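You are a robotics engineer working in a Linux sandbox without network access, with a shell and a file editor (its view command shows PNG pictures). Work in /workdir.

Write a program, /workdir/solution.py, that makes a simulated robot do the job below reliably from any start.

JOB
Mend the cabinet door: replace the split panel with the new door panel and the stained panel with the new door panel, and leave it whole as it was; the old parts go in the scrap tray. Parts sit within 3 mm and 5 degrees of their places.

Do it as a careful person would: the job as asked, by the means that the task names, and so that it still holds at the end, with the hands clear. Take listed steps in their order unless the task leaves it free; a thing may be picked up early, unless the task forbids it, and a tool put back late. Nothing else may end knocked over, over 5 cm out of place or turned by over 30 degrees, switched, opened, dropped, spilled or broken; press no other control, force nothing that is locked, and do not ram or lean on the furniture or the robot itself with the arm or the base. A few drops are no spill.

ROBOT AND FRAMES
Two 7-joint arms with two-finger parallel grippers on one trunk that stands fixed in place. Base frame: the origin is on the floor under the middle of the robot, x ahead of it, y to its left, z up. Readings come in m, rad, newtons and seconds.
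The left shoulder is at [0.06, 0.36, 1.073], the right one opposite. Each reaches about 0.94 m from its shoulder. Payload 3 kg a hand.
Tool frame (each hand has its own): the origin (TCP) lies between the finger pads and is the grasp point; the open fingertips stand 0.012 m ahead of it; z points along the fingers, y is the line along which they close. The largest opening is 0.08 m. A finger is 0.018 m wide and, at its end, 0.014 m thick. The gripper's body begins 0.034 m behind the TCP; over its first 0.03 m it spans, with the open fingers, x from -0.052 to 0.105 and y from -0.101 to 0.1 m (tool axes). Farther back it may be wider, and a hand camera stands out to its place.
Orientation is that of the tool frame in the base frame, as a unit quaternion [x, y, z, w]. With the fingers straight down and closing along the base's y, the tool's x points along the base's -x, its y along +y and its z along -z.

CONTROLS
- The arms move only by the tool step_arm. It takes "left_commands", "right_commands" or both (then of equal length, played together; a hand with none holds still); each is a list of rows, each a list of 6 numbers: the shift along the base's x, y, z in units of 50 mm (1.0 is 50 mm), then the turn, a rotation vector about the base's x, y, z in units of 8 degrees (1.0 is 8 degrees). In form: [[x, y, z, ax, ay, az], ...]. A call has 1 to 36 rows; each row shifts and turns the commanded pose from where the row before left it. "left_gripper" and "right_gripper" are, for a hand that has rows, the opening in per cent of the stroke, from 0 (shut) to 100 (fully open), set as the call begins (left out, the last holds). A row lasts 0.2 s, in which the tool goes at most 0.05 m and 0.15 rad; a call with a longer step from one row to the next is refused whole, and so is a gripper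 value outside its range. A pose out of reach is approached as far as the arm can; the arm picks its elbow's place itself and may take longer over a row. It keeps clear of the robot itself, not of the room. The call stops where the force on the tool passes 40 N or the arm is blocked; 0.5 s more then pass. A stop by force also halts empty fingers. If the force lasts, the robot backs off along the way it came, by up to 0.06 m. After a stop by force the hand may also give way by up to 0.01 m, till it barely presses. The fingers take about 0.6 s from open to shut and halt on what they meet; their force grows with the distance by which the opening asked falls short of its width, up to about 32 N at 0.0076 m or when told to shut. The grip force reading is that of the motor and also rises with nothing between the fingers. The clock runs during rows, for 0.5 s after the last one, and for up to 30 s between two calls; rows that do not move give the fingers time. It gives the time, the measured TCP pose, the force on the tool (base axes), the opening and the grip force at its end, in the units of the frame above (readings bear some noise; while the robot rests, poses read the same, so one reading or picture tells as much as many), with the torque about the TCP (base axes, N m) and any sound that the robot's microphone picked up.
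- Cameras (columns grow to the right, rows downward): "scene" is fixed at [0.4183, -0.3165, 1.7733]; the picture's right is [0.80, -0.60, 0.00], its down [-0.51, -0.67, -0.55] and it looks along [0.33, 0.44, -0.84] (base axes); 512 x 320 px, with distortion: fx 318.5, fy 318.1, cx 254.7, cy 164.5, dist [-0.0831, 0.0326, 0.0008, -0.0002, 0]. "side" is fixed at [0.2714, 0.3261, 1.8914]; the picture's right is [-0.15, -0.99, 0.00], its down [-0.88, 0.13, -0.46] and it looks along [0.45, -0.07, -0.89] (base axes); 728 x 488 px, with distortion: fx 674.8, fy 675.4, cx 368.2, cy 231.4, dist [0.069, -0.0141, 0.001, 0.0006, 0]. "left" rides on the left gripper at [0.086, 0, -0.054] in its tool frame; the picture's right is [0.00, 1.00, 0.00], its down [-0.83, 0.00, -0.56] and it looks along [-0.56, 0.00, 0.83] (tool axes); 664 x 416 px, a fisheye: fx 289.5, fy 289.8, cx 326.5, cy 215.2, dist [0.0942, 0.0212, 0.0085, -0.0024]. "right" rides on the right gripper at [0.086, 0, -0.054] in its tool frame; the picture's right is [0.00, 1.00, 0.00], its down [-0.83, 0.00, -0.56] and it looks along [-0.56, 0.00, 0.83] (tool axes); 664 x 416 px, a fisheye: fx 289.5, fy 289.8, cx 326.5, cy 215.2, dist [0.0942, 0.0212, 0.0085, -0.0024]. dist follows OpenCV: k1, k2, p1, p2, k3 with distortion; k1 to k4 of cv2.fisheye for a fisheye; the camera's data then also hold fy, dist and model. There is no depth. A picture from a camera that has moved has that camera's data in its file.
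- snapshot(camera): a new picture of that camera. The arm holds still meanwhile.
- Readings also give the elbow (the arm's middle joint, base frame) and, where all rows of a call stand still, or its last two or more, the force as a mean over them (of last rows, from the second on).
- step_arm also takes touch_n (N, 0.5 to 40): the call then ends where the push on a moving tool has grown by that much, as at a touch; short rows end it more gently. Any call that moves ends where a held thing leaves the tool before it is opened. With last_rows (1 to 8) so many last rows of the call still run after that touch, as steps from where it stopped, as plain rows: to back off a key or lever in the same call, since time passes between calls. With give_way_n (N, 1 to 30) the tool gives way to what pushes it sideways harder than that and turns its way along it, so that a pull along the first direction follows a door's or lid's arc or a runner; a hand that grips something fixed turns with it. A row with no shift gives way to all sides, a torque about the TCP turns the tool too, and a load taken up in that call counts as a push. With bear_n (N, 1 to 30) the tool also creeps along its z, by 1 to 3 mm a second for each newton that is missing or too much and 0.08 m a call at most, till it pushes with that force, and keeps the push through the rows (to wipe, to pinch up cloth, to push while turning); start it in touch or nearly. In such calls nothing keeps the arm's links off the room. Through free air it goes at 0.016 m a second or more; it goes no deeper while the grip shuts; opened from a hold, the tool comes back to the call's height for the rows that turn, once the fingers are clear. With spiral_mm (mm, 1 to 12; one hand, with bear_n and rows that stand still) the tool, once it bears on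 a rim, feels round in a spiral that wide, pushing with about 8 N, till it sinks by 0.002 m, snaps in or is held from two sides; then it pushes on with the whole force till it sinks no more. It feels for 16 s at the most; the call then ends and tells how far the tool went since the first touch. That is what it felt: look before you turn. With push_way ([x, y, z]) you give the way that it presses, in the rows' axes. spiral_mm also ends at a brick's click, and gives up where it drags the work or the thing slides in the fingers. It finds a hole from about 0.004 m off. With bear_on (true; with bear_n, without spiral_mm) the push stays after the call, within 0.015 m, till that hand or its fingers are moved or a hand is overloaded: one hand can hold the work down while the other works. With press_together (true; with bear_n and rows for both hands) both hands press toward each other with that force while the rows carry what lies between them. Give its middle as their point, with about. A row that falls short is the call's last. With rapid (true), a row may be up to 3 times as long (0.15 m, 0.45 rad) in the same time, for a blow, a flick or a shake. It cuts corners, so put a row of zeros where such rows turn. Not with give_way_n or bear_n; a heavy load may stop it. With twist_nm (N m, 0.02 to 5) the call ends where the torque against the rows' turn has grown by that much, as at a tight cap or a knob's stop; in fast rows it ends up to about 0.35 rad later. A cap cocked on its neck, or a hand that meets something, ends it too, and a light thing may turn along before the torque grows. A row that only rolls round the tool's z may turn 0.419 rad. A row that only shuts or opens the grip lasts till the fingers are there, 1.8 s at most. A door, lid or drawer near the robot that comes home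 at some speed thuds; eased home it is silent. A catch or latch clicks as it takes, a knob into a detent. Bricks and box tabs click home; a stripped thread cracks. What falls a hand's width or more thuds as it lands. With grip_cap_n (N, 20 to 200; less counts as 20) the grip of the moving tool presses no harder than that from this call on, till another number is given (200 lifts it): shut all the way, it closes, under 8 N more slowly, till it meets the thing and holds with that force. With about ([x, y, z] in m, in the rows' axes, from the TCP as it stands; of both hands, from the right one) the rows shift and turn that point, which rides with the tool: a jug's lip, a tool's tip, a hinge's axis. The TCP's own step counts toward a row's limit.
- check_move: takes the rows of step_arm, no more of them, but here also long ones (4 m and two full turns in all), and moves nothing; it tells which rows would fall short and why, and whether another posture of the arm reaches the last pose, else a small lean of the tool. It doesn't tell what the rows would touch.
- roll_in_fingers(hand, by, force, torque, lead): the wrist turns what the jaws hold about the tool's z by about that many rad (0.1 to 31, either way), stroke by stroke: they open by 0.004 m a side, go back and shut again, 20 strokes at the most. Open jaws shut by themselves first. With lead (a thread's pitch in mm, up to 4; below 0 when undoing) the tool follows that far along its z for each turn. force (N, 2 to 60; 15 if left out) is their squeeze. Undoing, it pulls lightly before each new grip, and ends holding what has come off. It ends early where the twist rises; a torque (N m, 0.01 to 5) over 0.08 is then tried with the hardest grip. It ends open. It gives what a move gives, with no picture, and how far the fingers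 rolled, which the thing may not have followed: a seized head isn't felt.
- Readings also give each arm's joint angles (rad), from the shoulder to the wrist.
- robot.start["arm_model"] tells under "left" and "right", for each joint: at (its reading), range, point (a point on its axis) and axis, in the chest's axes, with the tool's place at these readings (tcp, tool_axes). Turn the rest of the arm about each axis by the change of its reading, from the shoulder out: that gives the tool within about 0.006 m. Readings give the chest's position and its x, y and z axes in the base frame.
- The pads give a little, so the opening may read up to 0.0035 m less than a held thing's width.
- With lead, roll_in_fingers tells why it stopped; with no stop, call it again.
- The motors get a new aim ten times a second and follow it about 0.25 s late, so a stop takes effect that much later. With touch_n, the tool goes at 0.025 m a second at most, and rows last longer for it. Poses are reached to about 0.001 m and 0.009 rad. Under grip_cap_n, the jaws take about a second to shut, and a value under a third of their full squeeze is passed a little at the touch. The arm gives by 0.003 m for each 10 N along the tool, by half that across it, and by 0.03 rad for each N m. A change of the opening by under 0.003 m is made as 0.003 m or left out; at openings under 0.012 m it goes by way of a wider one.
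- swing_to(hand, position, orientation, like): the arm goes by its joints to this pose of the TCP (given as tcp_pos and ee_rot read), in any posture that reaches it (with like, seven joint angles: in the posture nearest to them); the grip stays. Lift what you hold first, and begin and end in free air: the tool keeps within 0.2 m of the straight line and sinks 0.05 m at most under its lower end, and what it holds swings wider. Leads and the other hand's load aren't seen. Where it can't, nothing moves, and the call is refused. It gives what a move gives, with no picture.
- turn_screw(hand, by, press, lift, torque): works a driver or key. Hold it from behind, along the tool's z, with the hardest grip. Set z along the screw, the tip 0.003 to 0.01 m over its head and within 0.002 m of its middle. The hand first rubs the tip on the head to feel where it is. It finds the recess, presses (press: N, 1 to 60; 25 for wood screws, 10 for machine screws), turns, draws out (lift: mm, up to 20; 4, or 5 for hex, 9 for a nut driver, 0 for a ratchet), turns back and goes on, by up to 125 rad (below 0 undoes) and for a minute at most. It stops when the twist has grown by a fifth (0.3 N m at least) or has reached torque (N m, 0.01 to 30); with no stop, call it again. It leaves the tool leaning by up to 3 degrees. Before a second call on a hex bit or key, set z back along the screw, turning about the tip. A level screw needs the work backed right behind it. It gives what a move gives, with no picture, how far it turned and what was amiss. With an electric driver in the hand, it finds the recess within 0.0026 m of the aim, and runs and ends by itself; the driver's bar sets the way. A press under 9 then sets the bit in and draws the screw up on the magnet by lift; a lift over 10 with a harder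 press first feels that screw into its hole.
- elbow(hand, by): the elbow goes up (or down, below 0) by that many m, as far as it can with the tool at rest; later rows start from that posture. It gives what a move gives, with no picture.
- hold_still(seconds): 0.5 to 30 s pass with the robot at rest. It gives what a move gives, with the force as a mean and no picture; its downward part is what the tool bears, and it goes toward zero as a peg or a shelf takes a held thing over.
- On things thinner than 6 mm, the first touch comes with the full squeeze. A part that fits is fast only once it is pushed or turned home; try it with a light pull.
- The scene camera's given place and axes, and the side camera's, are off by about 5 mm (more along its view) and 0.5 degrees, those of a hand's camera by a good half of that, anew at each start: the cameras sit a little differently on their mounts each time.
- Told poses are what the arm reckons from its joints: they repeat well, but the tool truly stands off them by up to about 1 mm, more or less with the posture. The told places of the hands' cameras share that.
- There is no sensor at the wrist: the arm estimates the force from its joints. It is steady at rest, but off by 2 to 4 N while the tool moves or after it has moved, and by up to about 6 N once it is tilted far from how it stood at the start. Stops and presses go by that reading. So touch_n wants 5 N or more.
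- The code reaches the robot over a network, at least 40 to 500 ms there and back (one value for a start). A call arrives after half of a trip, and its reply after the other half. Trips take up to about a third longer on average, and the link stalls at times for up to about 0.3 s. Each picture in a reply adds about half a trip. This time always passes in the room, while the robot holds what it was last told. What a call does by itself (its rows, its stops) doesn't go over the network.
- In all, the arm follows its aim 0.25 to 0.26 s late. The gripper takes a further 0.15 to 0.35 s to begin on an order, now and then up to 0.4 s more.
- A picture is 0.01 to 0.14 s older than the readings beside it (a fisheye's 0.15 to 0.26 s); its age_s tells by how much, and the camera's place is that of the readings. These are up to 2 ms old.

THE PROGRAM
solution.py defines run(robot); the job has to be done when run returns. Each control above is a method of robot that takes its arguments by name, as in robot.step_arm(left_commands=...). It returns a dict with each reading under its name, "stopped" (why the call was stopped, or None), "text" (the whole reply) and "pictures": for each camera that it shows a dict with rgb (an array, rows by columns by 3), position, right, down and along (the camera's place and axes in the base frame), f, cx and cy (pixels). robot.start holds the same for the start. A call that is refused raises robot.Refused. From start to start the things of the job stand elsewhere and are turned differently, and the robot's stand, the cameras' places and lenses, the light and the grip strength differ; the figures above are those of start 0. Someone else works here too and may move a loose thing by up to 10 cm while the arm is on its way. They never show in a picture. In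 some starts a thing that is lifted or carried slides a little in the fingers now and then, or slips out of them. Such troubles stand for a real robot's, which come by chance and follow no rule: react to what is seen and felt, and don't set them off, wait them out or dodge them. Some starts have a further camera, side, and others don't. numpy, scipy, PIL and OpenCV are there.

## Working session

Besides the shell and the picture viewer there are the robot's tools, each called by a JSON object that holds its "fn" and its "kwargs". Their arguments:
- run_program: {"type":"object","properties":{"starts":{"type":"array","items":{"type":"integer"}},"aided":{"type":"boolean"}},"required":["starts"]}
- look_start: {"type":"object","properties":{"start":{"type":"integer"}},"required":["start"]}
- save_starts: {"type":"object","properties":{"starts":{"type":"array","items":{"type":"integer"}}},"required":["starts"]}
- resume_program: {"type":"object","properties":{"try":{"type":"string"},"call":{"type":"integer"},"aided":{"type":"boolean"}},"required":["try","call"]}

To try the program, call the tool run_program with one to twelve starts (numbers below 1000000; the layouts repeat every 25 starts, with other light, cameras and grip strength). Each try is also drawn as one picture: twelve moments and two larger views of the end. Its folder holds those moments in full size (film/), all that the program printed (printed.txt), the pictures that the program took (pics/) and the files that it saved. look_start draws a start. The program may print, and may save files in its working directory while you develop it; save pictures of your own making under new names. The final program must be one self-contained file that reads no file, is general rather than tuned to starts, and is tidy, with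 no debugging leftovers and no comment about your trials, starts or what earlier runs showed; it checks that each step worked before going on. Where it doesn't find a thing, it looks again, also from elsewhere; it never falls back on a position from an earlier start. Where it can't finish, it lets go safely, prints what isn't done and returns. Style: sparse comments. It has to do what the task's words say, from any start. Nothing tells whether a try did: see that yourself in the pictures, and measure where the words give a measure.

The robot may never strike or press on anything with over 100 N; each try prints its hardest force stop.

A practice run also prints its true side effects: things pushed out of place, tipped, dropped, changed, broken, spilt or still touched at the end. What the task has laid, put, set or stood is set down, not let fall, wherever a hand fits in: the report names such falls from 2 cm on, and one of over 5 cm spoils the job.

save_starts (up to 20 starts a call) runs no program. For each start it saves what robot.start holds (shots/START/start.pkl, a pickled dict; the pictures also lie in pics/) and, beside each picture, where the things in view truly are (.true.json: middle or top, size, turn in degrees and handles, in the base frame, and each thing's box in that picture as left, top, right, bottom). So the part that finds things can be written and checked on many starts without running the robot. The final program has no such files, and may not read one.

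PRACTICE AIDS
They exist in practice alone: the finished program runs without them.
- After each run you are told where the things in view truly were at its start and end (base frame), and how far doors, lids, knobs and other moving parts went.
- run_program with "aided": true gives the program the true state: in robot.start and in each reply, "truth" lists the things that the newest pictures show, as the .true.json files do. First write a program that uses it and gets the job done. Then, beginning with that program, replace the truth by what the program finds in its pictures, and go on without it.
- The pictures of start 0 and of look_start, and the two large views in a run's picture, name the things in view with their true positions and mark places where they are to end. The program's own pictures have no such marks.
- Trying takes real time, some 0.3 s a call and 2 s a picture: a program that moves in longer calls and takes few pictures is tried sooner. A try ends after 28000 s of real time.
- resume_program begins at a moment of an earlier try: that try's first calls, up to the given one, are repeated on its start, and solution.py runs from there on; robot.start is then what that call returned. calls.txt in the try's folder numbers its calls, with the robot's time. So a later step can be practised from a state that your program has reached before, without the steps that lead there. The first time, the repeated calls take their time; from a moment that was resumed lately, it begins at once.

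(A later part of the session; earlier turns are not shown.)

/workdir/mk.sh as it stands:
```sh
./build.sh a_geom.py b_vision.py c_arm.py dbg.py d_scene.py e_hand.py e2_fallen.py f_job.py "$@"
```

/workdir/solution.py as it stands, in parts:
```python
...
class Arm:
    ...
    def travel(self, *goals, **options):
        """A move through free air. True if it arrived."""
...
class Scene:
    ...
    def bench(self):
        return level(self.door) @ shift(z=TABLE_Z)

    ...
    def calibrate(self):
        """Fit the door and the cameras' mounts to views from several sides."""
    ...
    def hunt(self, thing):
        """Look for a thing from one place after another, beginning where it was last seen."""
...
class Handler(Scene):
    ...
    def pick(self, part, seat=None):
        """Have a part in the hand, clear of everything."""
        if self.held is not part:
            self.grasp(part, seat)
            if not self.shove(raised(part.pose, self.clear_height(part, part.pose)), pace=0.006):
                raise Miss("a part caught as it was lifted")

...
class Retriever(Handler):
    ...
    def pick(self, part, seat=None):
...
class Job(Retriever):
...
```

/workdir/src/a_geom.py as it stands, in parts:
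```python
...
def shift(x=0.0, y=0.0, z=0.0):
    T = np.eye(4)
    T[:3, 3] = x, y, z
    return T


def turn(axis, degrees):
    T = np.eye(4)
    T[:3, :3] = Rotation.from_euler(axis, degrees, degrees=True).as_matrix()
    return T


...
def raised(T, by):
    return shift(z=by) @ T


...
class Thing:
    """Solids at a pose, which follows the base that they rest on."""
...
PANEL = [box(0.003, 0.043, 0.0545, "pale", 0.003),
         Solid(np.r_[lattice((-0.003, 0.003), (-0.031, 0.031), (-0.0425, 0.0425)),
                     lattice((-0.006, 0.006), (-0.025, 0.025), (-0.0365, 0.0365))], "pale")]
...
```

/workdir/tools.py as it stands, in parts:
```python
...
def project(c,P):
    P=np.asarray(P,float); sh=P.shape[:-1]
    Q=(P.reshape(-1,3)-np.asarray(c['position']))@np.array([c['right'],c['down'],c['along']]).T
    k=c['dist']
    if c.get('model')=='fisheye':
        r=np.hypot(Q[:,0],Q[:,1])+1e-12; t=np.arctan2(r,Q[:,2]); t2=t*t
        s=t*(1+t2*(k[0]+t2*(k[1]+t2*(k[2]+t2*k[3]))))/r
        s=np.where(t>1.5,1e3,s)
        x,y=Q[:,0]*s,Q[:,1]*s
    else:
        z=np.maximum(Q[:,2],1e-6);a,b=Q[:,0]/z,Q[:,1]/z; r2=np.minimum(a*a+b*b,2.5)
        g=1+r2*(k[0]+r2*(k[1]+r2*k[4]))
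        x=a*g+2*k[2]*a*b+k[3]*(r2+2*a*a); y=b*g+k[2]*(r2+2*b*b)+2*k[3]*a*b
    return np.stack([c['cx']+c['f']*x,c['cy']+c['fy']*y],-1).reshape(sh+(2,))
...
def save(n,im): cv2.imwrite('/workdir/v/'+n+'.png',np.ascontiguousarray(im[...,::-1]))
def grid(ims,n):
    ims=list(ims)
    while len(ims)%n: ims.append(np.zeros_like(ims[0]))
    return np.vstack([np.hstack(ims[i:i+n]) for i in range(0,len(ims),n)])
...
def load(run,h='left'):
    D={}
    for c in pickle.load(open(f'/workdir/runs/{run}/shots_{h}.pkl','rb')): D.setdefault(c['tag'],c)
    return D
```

{"fn": "run_program", "kwargs": {"starts": [153,154,155,156,157,158,159,160,161,162,163,164]}}

```text
start 153: the program ran to its end; ended at 504 s after 220 calls; force stops 0; side effects: none; picture: runs/083_start153/film.png
truly, at the start (base frame, m): door rail middle [0.71, 0.29, 0.911], turned -90.0 degrees; door panel middle [0.685, 0.587, 0.802], turned -69.0 degrees; door panel middle [0.741, 0.609, 0.802], turned -69.0 degrees; door panel middle [0.71, 0.189, 0.841], turned -90.0 degrees; walnut peg middle [0.7, 0.449, 0.911], turned -90.0 degrees; walnut peg middle [0.7, 0.131, 0.911], turned -90.0 degrees; split panel middle [0.71, 0.391, 0.841], turned -90.0 degrees; stained panel middle [0.71, 0.29, 0.841], turned -90.0 degrees; scrap tray inside top [0.712, -0.067, 0.746], turned -117.0 degrees; scrap tray middle [0.712, -0.067, 0.757], turned -117.0 degrees; panelled door frame middle [0.71, 0.29, 0.842], turned -90.0 degrees
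truly, at the end (base frame, m): door rail middle [0.709, 0.289, 0.911], turned -90.0 degrees; door panel middle [0.709, 0.39, 0.841], turned -90.0 degrees; door panel middle [0.709, 0.288, 0.841], turned -90.0 degrees; door panel middle [0.71, 0.188, 0.841], turned -90.0 degrees; walnut peg middle [0.7, 0.448, 0.911], turned -90.0 degrees; walnut peg middle [0.7, 0.13, 0.911], turned -90.0 degrees; split panel middle [0.752, -0.035, 0.752], turned 60.0 degrees; stained panel middle [0.724, -0.108, 0.754], turned -117.0 degrees; scrap tray inside top [0.712, -0.067, 0.746], turned -117.0 degrees; panelled door frame middle [0.71, 0.289, 0.842], turned -90.0 degrees; panel stand middle [0.713, 0.598, 0.764], turned -69.0 degrees

start 154: the program ran to its end; ended at 496 s after 217 calls; force stops 0; side effects: none; picture: runs/083_start154/film.png
truly, at the start (base frame, m): door rail middle [0.71, 0.24, 0.911], turned -90.0 degrees; door panel middle [0.631, 0.537, 0.802], turned -119.0 degrees; door panel middle [0.684, 0.509, 0.802], turned -119.0 degrees; door panel middle [0.71, 0.139, 0.841], turned -90.0 degrees; walnut peg middle [0.7, 0.399, 0.911], turned -90.0 degrees; walnut peg middle [0.7, 0.081, 0.911], turned -90.0 degrees; split panel middle [0.71, 0.341, 0.841], turned -90.0 degrees; stained panel middle [0.71, 0.24, 0.841], turned -90.0 degrees; scrap tray inside top [0.745, -0.09, 0.746], turned -82.0 degrees
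truly, at the end (base frame, m): door rail middle [0.71, 0.239, 0.911], turned -90.0 degrees; door panel middle [0.709, 0.34, 0.841], turned -90.0 degrees; door panel middle [0.71, 0.239, 0.841], turned -90.0 degrees; door panel middle [0.71, 0.139, 0.841], turned -90.0 degrees; walnut peg middle [0.7, 0.399, 0.911], turned -90.0 degrees; walnut peg middle [0.7, 0.081, 0.911], turned -90.0 degrees; split panel middle [0.767, -0.085, 0.752], turned 93.0 degrees; stained panel middle [0.763, -0.058, 0.764], turned -84.0 degrees; scrap tray inside top [0.745, -0.09, 0.746], turned -82.0 degrees; panelled door frame middle [0.71, 0.24, 0.842], turned -90.0 degrees; panel stand middle [0.658, 0.523, 0.764], turned -119.0 degrees

start 155: the program ran to its end; ended at 492 s after 220 calls; force stops 0; side effects: none; picture: runs/083_start155/film.png
truly, at the start (base frame, m): door rail middle [0.71, 0.29, 0.911], turned -90.0 degrees; door panel middle [0.639, 0.554, 0.802], turned -78.0 degrees; door panel middle [0.698, 0.566, 0.802], turned -78.0 degrees; door panel middle [0.71, 0.189, 0.841], turned -90.0 degrees; walnut peg middle [0.7, 0.449, 0.911], turned -90.0 degrees; walnut peg middle [0.7, 0.131, 0.911], turned -90.0 degrees; split panel middle [0.71, 0.391, 0.841], turned -90.0 degrees; stained panel middle [0.71, 0.29, 0.841], turned -90.0 degrees; scrap tray inside top [0.789, -0.047, 0.746], turned -75.0 degrees
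truly, at the end (base frame, m): door rail middle [0.71, 0.289, 0.911], turned -90.0 degrees; door panel middle [0.71, 0.39, 0.841], turned -90.0 degrees; door panel middle [0.71, 0.289, 0.841], turned -90.0 degrees; door panel middle [0.71, 0.188, 0.841], turned -90.0 degrees; walnut peg middle [0.7, 0.448, 0.911], turned -90.0 degrees; walnut peg middle [0.7, 0.13, 0.911], turned -90.0 degrees; split panel middle [0.805, -0.042, 0.752], turned 103.0 degrees; stained panel middle [0.802, 0.015, 0.758], turned -77.0 degrees; scrap tray inside top [0.789, -0.047, 0.746], turned -75.0 degrees; panelled door frame middle [0.71, 0.289, 0.842], turned -90.0 degrees; panel stand middle [0.669, 0.56, 0.764], turned -78.0 degrees

start 156: the program ran to its end; ended at 495 s after 219 calls; force stops 0; side effects: none; picture: runs/083_start156/film.png
truly, at the start (base frame, m): door rail middle [0.71, 0.29, 0.911], turned -90.0 degrees; door panel middle [0.646, 0.574, 0.802], turned -61.0 degrees; door panel middle [0.698, 0.603, 0.802], turned -61.0 degrees; door panel middle [0.71, 0.189, 0.841], turned -90.0 degrees; walnut peg middle [0.7, 0.449, 0.911], turned -90.0 degrees; walnut peg middle [0.7, 0.131, 0.911], turned -90.0 degrees; split panel middle [0.71, 0.391, 0.841], turned -90.0 degrees; stained panel middle [0.71, 0.29, 0.841], turned -90.0 degrees; scrap tray inside top [0.692, -0.076, 0.746], turned -73.0 degrees; scrap tray middle [0.692, -0.076, 0.757], turned -73.0 degrees
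truly, at the end (base frame, m): door rail middle [0.71, 0.291, 0.911], turned -90.0 degrees; door panel middle [0.71, 0.392, 0.841], turned -90.0 degrees; door panel middle [0.71, 0.291, 0.841], turned -90.0 degrees; door panel middle [0.71, 0.19, 0.841], turned -90.0 degrees; walnut peg middle [0.7, 0.449, 0.911], turned -90.0 degrees; walnut peg middle [0.7, 0.131, 0.911], turned -90.0 degrees; split panel middle [0.698, -0.024, 0.752], turned 103.0 degrees; stained panel middle [0.728, -0.099, 0.754], turned -73.0 degrees; scrap tray inside top [0.692, -0.076, 0.746], turned -73.0 degrees; panelled door frame middle [0.71, 0.29, 0.842], turned -90.0 degrees; panel stand middle [0.672, 0.588, 0.764], turned -61.0 degrees

start 157: the program ran to its end; ended at 514 s after 224 calls; force stops 0; side effects: none; picture: runs/083_start157/film.png
truly, at the start (base frame, m): door rail middle [0.71, 0.29, 0.911], turned -90.0 degrees; door panel middle [0.648, 0.61, 0.802], turned -71.0 degrees; door panel middle [0.705, 0.629, 0.802], turned -71.0 degrees; door panel middle [0.71, 0.189, 0.841], turned -90.0 degrees; walnut peg middle [0.7, 0.449, 0.911], turned -90.0 degrees; walnut peg middle [0.7, 0.131, 0.911], turned -90.0 degrees; split panel middle [0.71, 0.391, 0.841], turned -90.0 degrees; stained panel middle [0.71, 0.29, 0.841], turned -90.0 degrees; scrap tray inside top [0.723, -0.094, 0.746], turned -103.0 degrees; scrap tray middle [0.723, -0.094, 0.757], turned -103.0 degrees
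truly, at the end (base frame, m): door rail middle [0.71, 0.289, 0.911], turned -90.0 degrees; door panel middle [0.71, 0.39, 0.841], turned -90.0 degrees; door panel middle [0.709, 0.29, 0.841], turned -90.0 degrees; door panel middle [0.709, 0.187, 0.841], turned -90.0 degrees; walnut peg middle [0.7, 0.448, 0.911], turned -90.0 degrees; walnut peg middle [0.7, 0.13, 0.911], turned 90.0 degrees; split panel middle [0.752, -0.053, 0.752], turned 76.0 degrees; stained panel middle [0.744, -0.128, 0.755], turned -104.0 degrees; scrap tray inside top [0.723, -0.094, 0.746], turned -103.0 degrees; panelled door frame middle [0.71, 0.289, 0.842], turned -90.0 degrees; panel stand middle [0.677, 0.619, 0.764], turned -71.0 degrees

start 158: the program ran to its end; ended at 841 s after 280 calls; force stops 2, the hardest at 40 N; side effects: none; picture: runs/083_start158/film.png
truly, at the start (base frame, m): door rail middle [0.71, 0.24, 0.911], turned -90.0 degrees; door panel middle [0.792, 0.558, 0.802], turned -111.0 degrees; door panel middle [0.848, 0.536, 0.802], turned -111.0 degrees; door panel middle [0.71, 0.139, 0.841], turned -90.0 degrees; walnut peg middle [0.7, 0.399, 0.911], turned -90.0 degrees; walnut peg middle [0.7, 0.081, 0.911], turned -90.0 degrees; split panel middle [0.71, 0.341, 0.841], turned -90.0 degrees; stained panel middle [0.71, 0.24, 0.841], turned -90.0 degrees; scrap tray inside top [0.732, -0.105, 0.746], turned -77.0 degrees; panelled door frame middle [0.71, 0.24, 0.842], turned -90.0 degrees
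truly, at the end (base frame, m): door rail middle [0.71, 0.241, 0.911], turned -90.0 degrees; door panel middle [0.709, 0.341, 0.841], turned -90.0 degrees; door panel middle [0.71, 0.24, 0.841], turned -90.0 degrees; door panel middle [0.71, 0.139, 0.841], turned -90.0 degrees; walnut peg middle [0.7, 0.399, 0.911], turned -90.0 degrees; walnut peg middle [0.7, 0.081, 0.911], turned -89.0 degrees; split panel middle [0.751, -0.102, 0.752], turned 102.0 degrees; stained panel middle [0.756, -0.077, 0.764], turned 102.0 degrees; scrap tray inside top [0.732, -0.105, 0.746], turned -77.0 degrees; panelled door frame middle [0.71, 0.24, 0.842], turned -90.0 degrees

start 159: the program ran to its end; ended at 563 s after 217 calls; force stops 0; side effects: none; picture: runs/083_start159/film.png
truly, at the start (base frame, m): door rail middle [0.71, 0.24, 0.911], turned -90.0 degrees; door panel middle [0.622, 0.544, 0.802], turned -60.0 degrees; door panel middle [0.674, 0.573, 0.802], turned -60.0 degrees; door panel middle [0.71, 0.139, 0.841], turned -90.0 degrees; walnut peg middle [0.7, 0.399, 0.911], turned -90.0 degrees; walnut peg middle [0.7, 0.081, 0.911], turned -90.0 degrees; split panel middle [0.71, 0.341, 0.841], turned -90.0 degrees; stained panel middle [0.71, 0.24, 0.841], turned -90.0 degrees; scrap tray inside top [0.792, -0.088, 0.746], turned -82.0 degrees
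truly, at the end (base frame, m): door rail middle [0.709, 0.239, 0.911], turned -90.0 degrees; door panel middle [0.71, 0.34, 0.841], turned -90.0 degrees; door panel middle [0.71, 0.239, 0.841], turned -90.0 degrees; door panel middle [0.71, 0.138, 0.841], turned -90.0 degrees; walnut peg middle [0.7, 0.398, 0.911], turned -90.0 degrees; walnut peg middle [0.7, 0.08, 0.911], turned -90.0 degrees; split panel middle [0.814, -0.06, 0.752], turned 94.0 degrees; stained panel middle [0.814, -0.037, 0.764], turned -82.0 degrees; scrap tray inside top [0.792, -0.088, 0.746], turned -82.0 degrees; panelled door frame middle [0.71, 0.239, 0.842], turned -90.0 degrees; panel stand middle [0.648, 0.558, 0.764], turned -60.0 degrees

start 160: the program ran to its end; ended at 491 s after 219 calls; force stops 0; side effects: none; picture: runs/083_start160/film.png
truly, at the start (base frame, m): door rail middle [0.71, 0.24, 0.911], turned -90.0 degrees; door panel middle [0.705, 0.525, 0.802], turned -112.0 degrees; door panel middle [0.761, 0.502, 0.802], turned -112.0 degrees; door panel middle [0.71, 0.139, 0.841], turned -90.0 degrees; walnut peg middle [0.7, 0.399, 0.911], turned -90.0 degrees; walnut peg middle [0.7, 0.081, 0.911], turned -90.0 degrees; split panel middle [0.71, 0.341, 0.841], turned -90.0 degrees; stained panel middle [0.71, 0.24, 0.841], turned -90.0 degrees; scrap tray inside top [0.711, -0.131, 0.746], turned -93.0 degrees; panelled door frame middle [0.71, 0.24, 0.842], turned -90.0 degrees
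truly, at the end (base frame, m): door rail middle [0.71, 0.239, 0.911], turned -90.0 degrees; door panel middle [0.709, 0.34, 0.841], turned -90.0 degrees; door panel middle [0.71, 0.239, 0.841], turned -90.0 degrees; door panel middle [0.71, 0.139, 0.841], turned -90.0 degrees; walnut peg middle [0.7, 0.398, 0.911], turned -90.0 degrees; walnut peg middle [0.7, 0.08, 0.911], turned -90.0 degrees; split panel middle [0.731, -0.083, 0.752], turned 85.0 degrees; stained panel middle [0.74, -0.163, 0.754], turned -93.0 degrees; scrap tray inside top [0.712, -0.131, 0.746], turned -93.0 degrees; panelled door frame middle [0.71, 0.239, 0.842], turned -90.0 degrees; panel stand middle [0.733, 0.514, 0.764], turned -112.0 degrees

start 161: the program ran to its end; ended at 511 s after 220 calls; force stops 0; side effects: none; picture: runs/083_start161/film.png
truly, at the start (base frame, m): door rail middle [0.71, 0.29, 0.911], turned -90.0 degrees; door panel middle [0.697, 0.601, 0.802], turned -108.0 degrees; door panel middle [0.754, 0.582, 0.802], turned -108.0 degrees; door panel middle [0.71, 0.189, 0.841], turned -90.0 degrees; walnut peg middle [0.7, 0.449, 0.911], turned -90.0 degrees; walnut peg middle [0.7, 0.131, 0.911], turned -90.0 degrees; split panel middle [0.71, 0.391, 0.841], turned -90.0 degrees; stained panel middle [0.71, 0.29, 0.841], turned -90.0 degrees; scrap tray inside top [0.699, -0.091, 0.746], turned -113.0 degrees
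truly, at the end (base frame, m): door rail middle [0.71, 0.289, 0.911], turned -90.0 degrees; door panel middle [0.71, 0.39, 0.841], turned -90.0 degrees; door panel middle [0.71, 0.289, 0.841], turned -90.0 degrees; door panel middle [0.709, 0.188, 0.841], turned -90.0 degrees; walnut peg middle [0.7, 0.448, 0.911], turned -90.0 degrees; walnut peg middle [0.7, 0.13, 0.911], turned -90.0 degrees; split panel middle [0.738, -0.055, 0.752], turned 64.0 degrees; stained panel middle [0.714, -0.128, 0.754], turned -115.0 degrees; scrap tray inside top [0.699, -0.091, 0.746], turned -113.0 degrees; panelled door frame middle [0.71, 0.289, 0.842], turned -90.0 degrees; panel stand middle [0.727, 0.591, 0.764], turned -108.0 degrees

start 162: the program ran to its end; ended at 511 s after 219 calls; force stops 0; side effects: none; picture: runs/083_start162/film.png
truly, at the start (base frame, m): door rail middle [0.71, 0.29, 0.911], turned -90.0 degrees; door panel middle [0.71, 0.595, 0.802], turned -112.0 degrees; door panel middle [0.766, 0.573, 0.802], turned -112.0 degrees; door panel middle [0.71, 0.189, 0.841], turned -90.0 degrees; walnut peg middle [0.7, 0.449, 0.911], turned -90.0 degrees; walnut peg middle [0.7, 0.131, 0.911], turned -90.0 degrees; split panel middle [0.71, 0.391, 0.841], turned -90.0 degrees; stained panel middle [0.71, 0.29, 0.841], turned -90.0 degrees; scrap tray inside top [0.739, -0.066, 0.746], turned -80.0 degrees
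truly, at the end (base frame, m): door rail middle [0.709, 0.289, 0.911], turned -90.0 degrees; door panel middle [0.709, 0.39, 0.841], turned -90.0 degrees; door panel middle [0.71, 0.289, 0.841], turned -90.0 degrees; door panel middle [0.71, 0.188, 0.841], turned -90.0 degrees; walnut peg middle [0.7, 0.448, 0.911], turned -90.0 degrees; walnut peg middle [0.7, 0.13, 0.911], turned -90.0 degrees; split panel middle [0.753, -0.014, 0.752], turned 98.0 degrees; stained panel middle [0.771, -0.088, 0.754], turned -82.0 degrees; scrap tray inside top [0.739, -0.066, 0.746], turned -80.0 degrees; panelled door frame middle [0.71, 0.289, 0.842], turned -90.0 degrees; panel stand middle [0.738, 0.584, 0.764], turned -112.0 degrees

start 163: the program ran to its end; ended at 590 s after 220 calls; force stops 0; side effects: none; picture: runs/083_start163/film.png
truly, at the start (base frame, m): door rail middle [0.71, 0.29, 0.911], turned -90.0 degrees; door panel middle [0.658, 0.568, 0.802], turned -88.0 degrees; door panel middle [0.718, 0.571, 0.802], turned -88.0 degrees; door panel middle [0.71, 0.189, 0.841], turned -90.0 degrees; walnut peg middle [0.7, 0.449, 0.911], turned -90.0 degrees; walnut peg middle [0.7, 0.131, 0.911], turned -90.0 degrees; split panel middle [0.71, 0.391, 0.841], turned -90.0 degrees; stained panel middle [0.71, 0.29, 0.841], turned -90.0 degrees; scrap tray inside top [0.666, -0.094, 0.746], turned -91.0 degrees; scrap tray middle [0.666, -0.094, 0.757], turned -91.0 degrees
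truly, at the end (base frame, m): door rail middle [0.71, 0.289, 0.911], turned -90.0 degrees; door panel middle [0.71, 0.391, 0.841], turned -90.0 degrees; door panel middle [0.71, 0.29, 0.841], turned -90.0 degrees; door panel middle [0.71, 0.189, 0.841], turned -90.0 degrees; walnut peg middle [0.7, 0.449, 0.911], turned -90.0 degrees; walnut peg middle [0.7, 0.131, 0.911], turned -90.0 degrees; split panel middle [0.69, -0.048, 0.752], turned 86.0 degrees; stained panel middle [0.694, -0.124, 0.754], turned -93.0 degrees; scrap tray inside top [0.666, -0.094, 0.746], turned -91.0 degrees; panelled door frame middle [0.71, 0.29, 0.842], turned -90.0 degrees; panel stand middle [0.687, 0.569, 0.764], turned -88.0 degrees

start 164: the program ran to its end; ended at 527 s after 224 calls; force stops 0; side effects: none; picture: runs/083_start164/film.png
truly, at the start (base frame, m): door rail middle [0.71, 0.29, 0.911], turned -90.0 degrees; door panel middle [0.678, 0.647, 0.802], turned -114.0 degrees; door panel middle [0.733, 0.623, 0.802], turned -114.0 degrees; door panel middle [0.71, 0.189, 0.841], turned -90.0 degrees; walnut peg middle [0.7, 0.449, 0.911], turned -90.0 degrees; walnut peg middle [0.7, 0.131, 0.911], turned -90.0 degrees; split panel middle [0.71, 0.391, 0.841], turned -90.0 degrees; stained panel middle [0.71, 0.29, 0.841], turned -90.0 degrees; scrap tray inside top [0.682, -0.075, 0.746], turned -99.0 degrees
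truly, at the end (base frame, m): door rail middle [0.71, 0.29, 0.911], turned -90.0 degrees; door panel middle [0.709, 0.391, 0.841], turned -90.0 degrees; door panel middle [0.71, 0.29, 0.841], turned -90.0 degrees; door panel middle [0.71, 0.189, 0.841], turned -90.0 degrees; walnut peg middle [0.7, 0.449, 0.911], turned -90.0 degrees; walnut peg middle [0.7, 0.131, 0.911], turned -88.0 degrees; split panel middle [0.711, -0.032, 0.752], turned 77.0 degrees; stained panel middle [0.706, -0.111, 0.754], turned -99.0 degrees; scrap tray inside top [0.682, -0.075, 0.746], turned -99.0 degrees; panelled door frame middle [0.71, 0.29, 0.842], turned -90.0 degrees; panel stand middle [0.705, 0.635, 0.764], turned -114.0 degrees
```

View /workdir/runs/083_start158/film.png

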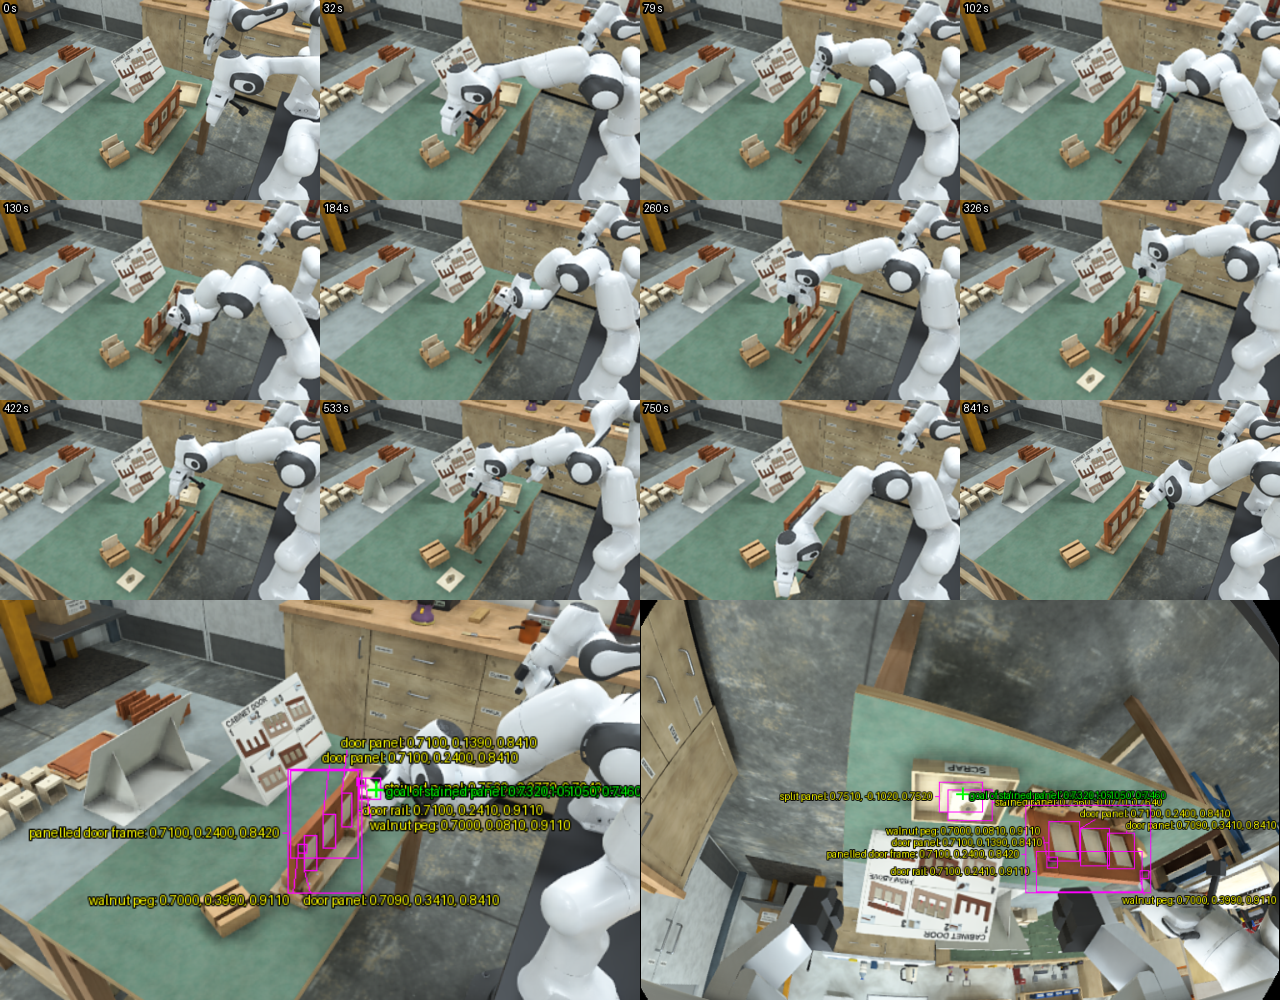

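```bash
cd /workdir; cat runs/083_start1*/printed.txt; head -c 1500 runs/083_start158/calls.txt; grep -n -i "stop\|left the tool" runs/083_start158/calls.txt | cut -c1-260 | head -40
```

```text
1 3.0 s swing_to
2 4.2 s step_arm
3 6.3 s swing_to
4 7.6 s step_arm
5 8.0 s snapshot
6 11.6 s step_arm
7 12.0 s snapshot
8 16.1 s step_arm
9 16.5 s snapshot
10 23.6 s step_arm
11 24.0 s snapshot
12 26.9 s step_arm
13 27.2 s snapshot
14 28.5 s snapshot
15 32.2 s step_arm
16 32.6 s snapshot
17 45.5 s step_arm
18 45.8 s snapshot
19 48.6 s step_arm
20 49.0 s snapshot
21 51.0 s step_arm
22 53.9 s step_arm
23 55.9 s step_arm
24 59.2 s step_arm
25 64.2 s step_arm
26 64.6 s snapshot
27 66.9 s step_arm
28 68.7 s step_arm
29 70.8 s step_arm
30 73.0 s step_arm
31 73.4 s snapshot
32 78.7 s step_arm
33 79.1 s snapshot
34 81.1 s step_arm
35 84.2 s step_arm
36 86.4 s step_arm
37 89.5 s step_arm
38 93.3 s step_arm
39 93.6 s snapshot
40 95.9 s step_arm
41 97.8 s step_arm
42 99.8 s step_arm
43 102.1 s step_arm
44 102.4 s snapshot
45 108.2 s step_arm
46 108.6 s snapshot
47 110.5 s step_arm
48 113.4 s step_arm
49 115.4 s step_arm
50 118.5 s step_arm
51 121.7 s step_arm
52 126.9 s step_arm
53 127.3 s snapshot
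54 129.6 s step_arm
55 131.4 s step_arm
56 133.7 s step_arm
57 135.9 s step_arm
58 136.2 s snapshot
59 144.6 s step_arm
60 145.0 s snapshot
61 147.0 s step_arm
62 149.9 s step_arm
63 152.0 s step_arm
64 158.4 s step_arm
65 161.9 s step_arm
66 162.2 s snapshot
67 162.8 s snapshot
68 166.4 s step_arm
69 173.0 s step_arm
70 178.1 s step_arm
71 178.5 s snapshot
72 181.9 s step_arm
73 184.4 s step_arm
74 187.6 s step_arm
75 191.0 s step_arm
76 191.4 s snapshot
77 195.6 s step_arm
78 197.6 s step_
```

```bash
cd /workdir && awk '$2>255 && $2<345' runs/083_start158/calls.txt | tr '\n' ';'; echo; awk '$2>680' runs/083_start158/calls.txt | tr '\n' ';'; echo; ls runs/083_start158 runs/083_start158/pics | tr '\n' ' ' | cut -c1-3000; cat pv.py | head -30
```

```text
99 260.2 s step_arm;100 266.7 s step_arm;101 273.1 s step_arm;102 275.6 s step_arm;103 277.8 s step_arm;104 282.0 s step_arm;105 282.4 s snapshot;106 286.7 s step_arm;107 287.1 s snapshot;108 289.0 s step_arm;109 292.1 s step_arm;110 294.1 s step_arm;111 299.4 s step_arm;112 302.9 s step_arm;113 303.3 s snapshot;114 303.9 s snapshot;115 307.5 s step_arm;116 309.9 s step_arm;117 311.3 s step_arm;118 315.3 s step_arm;119 315.7 s snapshot;120 321.6 s step_arm;121 322.0 s snapshot;122 325.6 s step_arm;123 325.9 s snapshot;124 332.1 s step_arm;125 332.5 s snapshot;
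227 682.0 s step_arm;228 682.4 s snapshot;229 710.8 s step_arm;230 712.1 s step_arm;231 712.4 s snapshot;232 714.5 s step_arm;233 717.2 s step_arm;234 719.1 s step_arm;235 721.2 s step_arm;236 721.5 s snapshot;237 736.4 s step_arm;238 736.8 s snapshot;239 738.9 s step_arm;240 741.6 s step_arm;241 748.1 s step_arm;242 750.1 s step_arm;243 751.4 s step_arm;244 751.7 s snapshot;245 756.1 s step_arm;246 756.5 s snapshot;247 758.6 s step_arm;248 761.2 s step_arm;249 762.9 s step_arm;250 765.0 s step_arm;251 765.3 s snapshot;252 768.9 s step_arm;253 769.2 s snapshot;254 771.3 s step_arm;255 774.2 s step_arm;256 776.9 s step_arm;257 779.0 s step_arm;258 780.2 s step_arm;259 780.6 s snapshot;260 788.8 s step_arm;261 792.8 s step_arm;262 795.0 s step_arm;263 798.7 s step_arm;264 804.4 s step_arm;265 809.5 s step_arm;266 810.9 s step_arm;267 811.2 s snapshot;268 814.7 s step_arm;269 817.0 s step_arm;270 817.4 s snapshot;271 820.6 s step_arm;272 822.7 s step_arm;273 824.1 s step_arm;274 825.6 s step_arm;275 827.1 s step_arm;276 831.9 s step_arm;277 834.1 s step_arm;278 834.5 s snapshot;279 839.9 s step_arm;280 840.3 s snapshot;
runs/083_start158: calls.txt film film.png pics printed.txt solution.py  runs/083_start158/pics: 000_left.json 000_left.png 000_right.json 000_right.png 000_scene.json 000_scene.png 000_side.json 000_side.png 006_left.json 006_left.png 009_left.json 009_left.png 011_left.json 011_left.png 014_left.json 014_left.png 016_left.json 016_left.png 017_right.json 017_right.png 020_left.json 020_left.png 023_left.json 023_left.png 025_left.json 025_left.png 034_left.json 034_left.png 040_left.json 040_left.png 043_left.json 043_left.png 051_left.json 051_left.png 058_left.json 058_left.png 061_left.json 061_left.png 070_left.json 070_left.png 076_left.json 076_left.png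 079_left.json 079_left.png 086_left.json 086_left.png 087_right.json 087_right.png 092_left.json 092_left.png 098_left.json 098_left.png 108_left.json 108_left.png 112_left.json 112_left.png 120_left.json 120_left.png 121_right.json 121_right.png 134_left.json 134_left.png 136_left.json 136_left.png 143_left.json 143_left.png 144_right.json 144_right.png 150_left.json 150_left.png 152_left.json 152_left.png 155_left.json 155_left.png 157_left.json 157_left.png 160_left.json 160_left.png 163_left.json 163_left.png 166_left.json 166_left.png 169_left.json 169_left.png 172_left.json 172_left.png 181_left.json 181_left.png 182_right.json 182_right.png 192_left.json 192_left.png 194_left.json 194_left.png 203_left.json 203_left.png 204_right.json 204_right.png 211_left.json 211_left.png 217_left.json 217_left.png 219_left.json 219_left.png 225_left.json 225_left.png 234_left.json 234_left.png 240_left.json 240_left.png 242_left.json 242_left.png 249_left.json 249_left.png 257_left.json 257_left.png 264_left.json 264_left.png 266_left.json 266_left.png 268_left.json 268_left.png 270_left.json 270_left.png 272_left.json 272_left.png 276_left.json 276_left.png 281_left.json 281_left.png 283_left.json 283_left.png 290_left.json 290_left.png 292_left.json 292_left.png 297_left.json 297_left.png 299_left.json 299_left.png 305_left.json 305_left.png 314_left.json 314_left.png 317_left.json 317_left.png 325_left.json 325_left.png 328_left.json 328_left.png 
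"pv.py RUN x0 y0 x1 y1 zoom cols [first last]: crops of all snapshots of the last run (rotated 180)"
import sys,os; from off import *
run=sys.argv[1]; run=sorted(os.listdir('runs'))[-1] if run=='-' else run
x0,y0,x1,y1=map(int,sys.argv[2:6]); z=float(sys.argv[6]); n=int(sys.argv[7])
ims=[]
for e in log(run):
    if e['control']=='snapshot':
        im=list(e['pictures'].values())[0]['rgb'][y0:y1,x0:x1][::-1,::-1]
        ims.append(cv2.resize((255*(im/255.)**.7).astype(np.uint8),None,fx=z,fy=z,interpolation=cv2.INTER_CUBIC))
if len(sys.argv)>8: ims=ims[int(sys.argv[8]):int(sys.argv[9])]
save('a',grid(ims,n)); print(len(ims))
```

```bash
cd /workdir && ls runs/083_start158/pics/*.png | tail -16 | tr '\n' ' '; python3 - <<'E'
from tools import *
import glob,json,cv2
fs=sorted(glob.glob('runs/083_start158/pics/*.png'))
sel=[f for f in fs if any(k in f for k in ('143_','144_','150_','157_'))]+fs[-11:-3]
ims=[]
for f in sel:
    im=cv2.imread(f)[:,:,::-1]; j=json.load(open(f[:-3]+'json'))
    im=np.ascontiguousarray(cv2.resize(im[::-1,::-1],None,fx=.6,fy=.6,interpolation=cv2.INTER_AREA))
    cv2.putText(im,f.split('/')[-1][:-4],(4,14),0,.5,(255,255,0),1); ims.append(im)
    print(f.split('/')[-1], j.get('position'))
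save('a',grid(ims,3))
E
ls v | head
```

```text
runs/083_start158/pics/266_left.png runs/083_start158/pics/268_left.png runs/083_start158/pics/270_left.png runs/083_start158/pics/272_left.png runs/083_start158/pics/276_left.png runs/083_start158/pics/281_left.png runs/083_start158/pics/283_left.png runs/083_start158/pics/290_left.png runs/083_start158/pics/292_left.png runs/083_start158/pics/297_left.png runs/083_start158/pics/299_left.png runs/083_start158/pics/305_left.png runs/083_start158/pics/314_left.png runs/083_start158/pics/317_left.png runs/083_start158/pics/325_left.png runs/083_start158/pics/328_left.png 143_left.png [0.709, 0.3266, 1.0518]
144_right.png [0.4379, 0.0763, 1.0823]
150_left.png [0.5162, -0.0537, 0.9932]
157_left.png [0.6452, 0.3729, 1.0942]
281_left.png [0.6511, 0.5359, 0.8682]
283_left.png [0.6599, 0.5359, 0.8659]
290_left.png [0.4931, 0.5884, 0.8684]
292_left.png [0.5228, 0.559, 0.8664]
297_left.png [0.5229, 0.5586, 0.8685]
299_left.png [0.5236, 0.5582, 0.8665]
305_left.png [0.4839, 0.598, 0.8678]
314_left.png [0.5821, 0.3411, 0.9593]
a.png
b.png
c.png
m_021_start33.png
m_030_start36.png
m_030_start59.png
```

View /workdir/v/a.png

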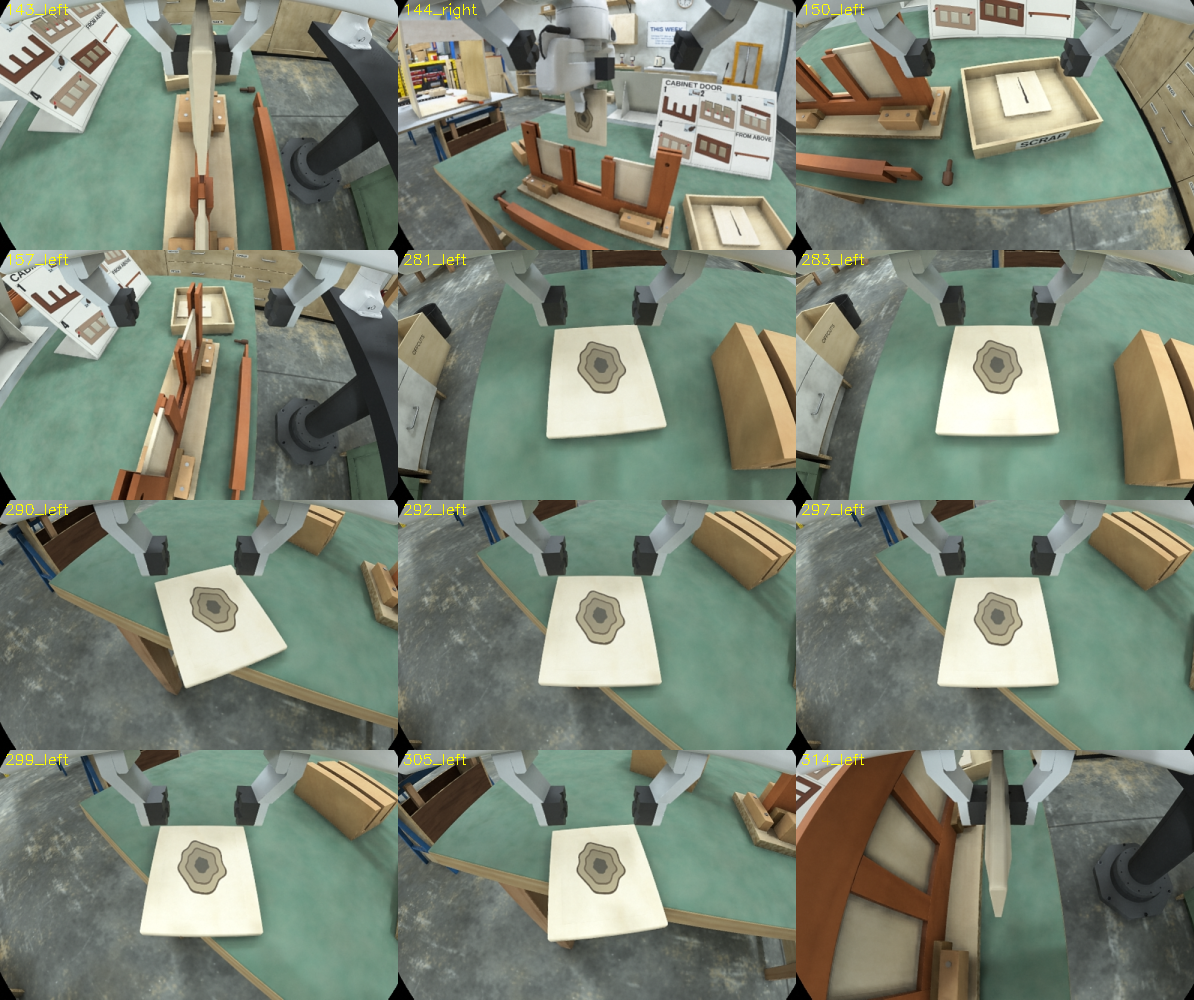

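```bash
cd /workdir && cat exp141.py; cut -c1-200 ex/state141.py | head -40; cat ex/t141.py; cat src/c_arm.py
```

```text
import subprocess,json; from evds import *; from PIL import Image
G=lib(*ALL); d,J,V,lost=load(G,'ds/081_start141_0.pkl'); G['note']=print; sh,turn=G['shift'],G['turn']
def pic(n,h):
    p=json.load(open(f'runs/081_start141/pics/{n:03d}_{h}.json')); p['rgb']=np.array(Image.open(f'runs/081_start141/pics/{n:03d}_{h}.png').convert('RGB')); return p
G2,J2=job(141,G); G['note']=print; J2.frame.pose=d['door']; v=G['View'](pic(17,'right'),J2.eye.mount,.08,G['hand_things'](G['View'](pic(16,'left'),J2.arm.mount,.08,[]).tool,.08))
print(G['share'](G['fit']([(v,t) for t in [J2.frame,J2.rail]+v.hands[:2]],{J2.eye.mount:G['MOUNT_SPREAD']},J2.things,(16,12,8,5,3,2))))
for t in (J.rail,*J.pegs,J.tray): print(J.match(t,V[:2]),G['mm'](t.pose))
S=J.stand.pose
A=[(J.door,None),(J.rail.pose,None),*[(p.pose,None) for p in J.pegs],(G['inv'](J.tray.pose)@J.panels[0].pose,7),(sh(.675,.29,.87),None),(G['PANEL_SEATS'][2],0),(J.tray.pose,None),(S,None),(G['PANEL_SEATS'][0],0),(G['STAND_SEATS'][1],8)]
STATE=dict(things=[(a.tolist(),b) for a,b in A],known=[i!=5 for i in range(11)],gap=.012,door=J.door.tolist(),held=None,mounts=[V[0].mount.pose.tolist(),J2.eye.mount.pose.tolist()],blemishes=[np.round(b,3).tolist() for b in d['blem']])
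open('ex/state141.py','w').write('\nSTATE = %r\n'%STATE+'''
def run(robot):
    J = Job(robot)
    A=[J.frame,J.rail,*J.pegs,*J.panels,J.tray,J.stand,*J.spares]
    get=lambda i: None if i is None else J.arm if i=='arm' else A[i]
    for t,(l,b) in zip(A,STATE['things']): t.local,t.base=np.array(l),get(b)
    J.door=np.array(STATE['door']); J.things=[J.things[1]]+[t for t,k in zip(A,STATE['known']) if k]
    for a,m in zip((J.arm,J.eye),STATE['mounts']): a.mount.pose=np.array(m)
    J.blemishes={p:np.array(b,np.float32) for p,b in zip(J.panels,STATE['blemishes'])}
    J.survey=lambda a:None; J.find_damage=lambda a:(0,1); steps=J.steps
    def rest():
        s=steps(); s[6]=(s[6][0],s[6][1],J.spares[1],1); return s[5:]
    J.steps=rest
    J.mend()
''')

STATE = {'things': [([[0.9999985879550848, -0.0016805022571850044, 0.0, 0.7094655439190609], [0.0016805022571850044, 0.9999985879550848, 0.0, 0.28981862250922236], [0.0, 0.0, 1.0, 0.8406164868812258],

def run(robot):
    J = Job(robot)
    A=[J.frame,J.rail,*J.pegs,*J.panels,J.tray,J.stand,*J.spares]
    get=lambda i: None if i is None else J.arm if i=='arm' else A[i]
    for t,(l,b) in zip(A,STATE['things']): t.local,t.base=np.array(l),get(b)
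    J.door=np.array(STATE['door']); J.things=[J.things[1]]+[t for t,k in zip(A,STATE['known']) if k]
    for a,m in zip((J.arm,J.eye),STATE['mounts']): a.mount.pose=np.array(m)
    J.blemishes={p:np.array(b,np.float32) for p,b in zip(J.panels,STATE['blemishes'])}
    J.survey=lambda a:None; J.find_damage=lambda a:(0,1); steps=J.steps
    def rest():
        s=steps(); s[6]=(s[6][0],s[6][1],J.spares[1],1); return s[5:]
    J.steps=rest
    J.mend()


# ---------------------------------------------------------------- arms

UNTWISTED = [0, -0.3, 0, 2.3, 0, 1.1, 0]


def on_its_side(tool):
    return abs(tool[2, 1]) > 0.9


def hanging(tool):
    """The pose from which a hand comes on to its side by a plain pitch, which bends the wrist the right way."""
    return shift(*tool[:3, 3]) @ turn("y", 90 * on_its_side(tool)) @ shift(*-tool[:3, 3]) @ tool


class Arm:
    def __init__(self, cell, name, side):
        self.cell, self.name, self.side = cell, name, side
        self.update()
        self.aim = self.pose
        self.mount, self.gain = Thing([], np.eye(4)), None
        self.shoulder = np.array([0.06, side * 0.36, 1.073])
        self.limit = -0.3 if side > 0 else -0.05  # Farther across, it would meet the other arm.
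        self.park = shift(0.36, side * 0.26, 1.12) @ turn("z", -side * 20) @ turn("y", -20) @ DOWN

    def update(self):
        position, quaternion, gap, force = (np.array(self.cell.reply[f"{self.name}_{key}"], float)
                                            for key in ("tcp_pos", "ee_rot", "finger_gap", "contact_force"))
        self.pose, self.gap, self.force = shift(*position), float(gap), force
        self.pose[:3, :3] = Rotation.from_quat(quaternion).as_matrix()

    def posture(self, tool):
        """How far the wrist is from the shoulder, and the last joint's angle, at a tool pose."""
        x, y, z = carry(inv(hanging(tool)), self.shoulder)
        return np.hypot(np.hypot(x, y) - 0.088, z + 0.207), (self.side * np.degrees(np.arctan2(y, x)) + 225) % 360 - 225

    def body(self, tool, gap):
        """The hand and the wrist at a tool pose."""
        wrist = tool @ shift(z=-0.207) @ turn("z", self.side * self.posture(tool)[1]) @ turn("x", 180)
        return hand_things(tool, gap) + [Thing(WRIST, wrist)]

    def reaches(self, tool, stretch=0.7):
        distance, angle = self.posture(tool)
        return (distance < stretch and -195 < angle < 108 and hanging(tool)[2, 2] < 0.1
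                and self.side * tool[1, 3] > self.limit)

    def route(self, start, goals):
        """The poses from start on, with long turns split so that the wrist keeps off its stop."""
        poses = [start]
        for goal in goals:
            last = poses[-1]
            swing = self.side * (self.posture(goal)[1] - self.posture(last)[1])
            pitched = on_its_side(last) != on_its_side(goal)
            if pitched and on_its_side(last):
                poses.append(hanging(last))
            if abs(swing) > 120:
                poses.append(blend(hanging(last) @ turn("z", -swing / 2), hanging(goal) @ turn("z", swing / 2), 0.5))
            if pitched and on_its_side(goal):
                poses.append(hanging(goal))
            poses.append(goal)
        return poses

    def rows(self, start, goal, pace):
        way = goal[:3, 3] - start[:3, 3]
        spin = Rotation.from_matrix(goal[:3, :3] @ start[:3, :3].T).as_rotvec()
        need = max(np.linalg.norm(way) / pace, np.linalg.norm(spin) / 0.13, 1e-6)
        shares = np.ones(int(np.ceil(need - 1e-9)))
        if pace > 0.01 and need > 1.5:
            shares = np.r_[0.4, np.ones(int(np.ceil(need - 0.6))), 0.4]
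        return np.outer(shares / shares.sum(), np.r_[way / 0.05, np.degrees(spin) / 8])

    def move(self, *goals, pace=0.04, opening=None, wait=0, **options):
        """Go through the goals at pace m a row. True if nothing stopped the arm."""
        poses = self.route(self.aim, goals)
        rows = np.concatenate([self.rows(a, b, pace) for a, b in zip(poses, poses[1:])] + [np.zeros((wait, 6))])
        if opening is not None:
            options[f"{self.name}_gripper"] = float(np.clip(opening / 0.08 * 100, 0, 100))
        for part in np.array_split(rows, (len(rows) + 35) // 36):
            reply = self.cell.call("step_arm", **{f"{self.name}_commands": part.tolist()}, **options)
            self.update()
            if reply["stopped"]:
                self.aim = self.pose
                return False
        self.aim = poses[-1]
        return True

    def travel(self, *goals, **options):
        """A move through free air. True if it arrived."""
        for _ in range(3):
            if not self.move(*goals, wait=1, **options):
                return False
            distance, angle = apart(self.pose, self.aim)
            if np.linalg.norm(self.force) > 12:
                return False
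            if distance < 0.0015 and angle < 0.6:
                self.aim = blend(self.aim, self.pose, 0.5)
                return True
            self.aim, goals = self.pose, goals[-1:]
        return distance < 0.004 and angle < 2

    def swing(self, goal):
        """Go to a goal high over the bench by the joints, so that the arm arrives untwisted."""
        with suppress(Trouble):
            self.cell.call("swing_to", hand=self.name, position=goal[:3, 3].tolist(), like=UNTWISTED,
                           orientation=Rotation.from_matrix(goal[:3, :3]).as_quat().tolist())
            self.update()
            self.aim = self.pose
        return self.travel(goal, opening=0.08)

    def back_off(self):
        """Leave a place where the arm was held up, and unbend a wrist that has gone over backwards."""
        backwards = self.cell.reply[f"{self.name}_joint angles"][5] < -0.5
        self.move(raised(self.aim, 0.03), pace=0.01)
        if backwards:
            ahead = shift(0.55, self.shoulder[1], 1.04)
            facing = shift(*-self.pose[:3, 3]) @ level(self.pose @ DOWN) @ DOWN
            for goal in (shift(0.54 - self.pose[0, 3], 0, 0.03) @ self.pose,
                         ahead @ turn("y", -45) @ facing, ahead @ facing):
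                self.aim = self.pose
                self.move(goal, pace=0.02)

    def heard(self, sound):
        return any(sound in line for line in self.cell.reply["text"].splitlines() if line.startswith("heard"))

    def grip(self, opening):
        self.move(opening=opening, wait=4)
        return self.gap

    def look(self):
        picture = self.cell.call("snapshot", camera=self.name)["pictures"][self.name]
        other = self.cell.right if self is self.cell.left else self.cell.left
        view = View(picture, self.mount, self.gap, hand_things(other.pose, other.gap), self.gain)
        self.pose = view.tool
        if self.gain is None:
            self.gain = view.gain
        return view


class Cell:
    def __init__(self, robot):
        self.robot, self.reply = robot, robot.start
        self.left, self.right = Arm(self, "left", 1), Arm(self, "right", -1)

    def call(self, control, **arguments):
        try:
            self.reply = {**self.reply, **getattr(self.robot, control)(**arguments)}
        except self.robot.Refused as refusal:
            raise Trouble(f"the robot refused a call ({refusal})")
        return self.replycat: ex/t141.py: No such file or directory
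```

```bash
cd /workdir && ./mk.sh && cat >> solution.py <<'E'

def run(robot):
    J = Job(robot)
    J.arm.travel(raised(J.arm.aim, 0.2))
    J.calibrate()
    J.tray.pose = shift(.732, -.105, J.bench[2, 3]) @ turn("z", 13)
    J.stand.pose = shift(.82, .547, J.bench[2, 3]) @ turn("z", -21)
    J.things += [J.tray, J.stand]
    J.recognise = lambda *a: 1.0
    p = Thing(PANEL, shift(.7, .55, .746) @ turn("y", 90))
    J.panels[1] = p
    J.hunt(p)
    J.pick(p)
E
grep -n "^STAND\b\|^STAND =\|^TRAY =" -A3 src/a_geom.py | head -20; cat src/dbg.py
```

```text
204:STAND = [box(x, 0.055, (0, 0.048), "tan") for x in ((-0.055, -0.037), 0.023, (0.037, 0.055))]
205-STAND_SEATS = [shift(x, 0, 0.0625) for x in (-0.03, 0.03)]
206:TRAY = ([box((s * 0.082, s * 0.09), 0.108, (0, 0.035), "tray") for s in SIDES]
207-        + [box(0.09, (s * 0.1, s * 0.108), (0, 0.035), "tray") for s in SIDES]
208-        + [box(0.09, 0.108, (0, 0.006), "tray")])
209-TRAY_FLOOR = 0.006


# ---- development only
import pickle as _pk, sys as _sys, os as _os
_LOG = []
def note(*a):
    with open('log.txt', 'a') as f: print(*a, file=f)

_call = Cell.call
def _dbg_call(self, control, **a):
    r = _call(self, control, **a)
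    fr = _sys._getframe(1); names = []
    while fr and len(names) < 6:
        n = fr.f_code.co_name
        if n not in ('call', 'run', '<listcomp>'): names.append('%s:%d' % (n, fr.f_lineno) if len(names) else n)
        if n == 'run': break
        fr = fr.f_back
    e = dict(r); e['where'] = names; e['control'] = control; e['args'] = a
    e['mounts'] = (self.left.mount.pose.copy(), self.right.mount.pose.copy())
    with open('log.pkl', 'ab') as f: _pk.dump(e, f)
    _LOG.append(1)
    if control != 'snapshot':
        h = 'right' if 'right_commands' in a or a.get('hand') == 'right' else 'left'
        extra = [l[:110] for l in r['text'].split('\n') if not l.startswith(('left', 'right', 'chest', 'clock', 'stops so'))]
        note('#%d %.0fs' % (len(_LOG), r['clock']), '<'.join(names[1:4]), h[0], r[h + '_tcp_pos'], 'F', r[h + '_contact_force'], 'g', r[h + '_finger_gap'], *extra)
    return r
Cell.call = _dbg_call
np.set_printoptions(suppress=True, linewidth=200)
def mm(T):
    s = six_of(T); return np.r_[s[:3] * 1000, np.degrees(s[3:])].round(1)
```

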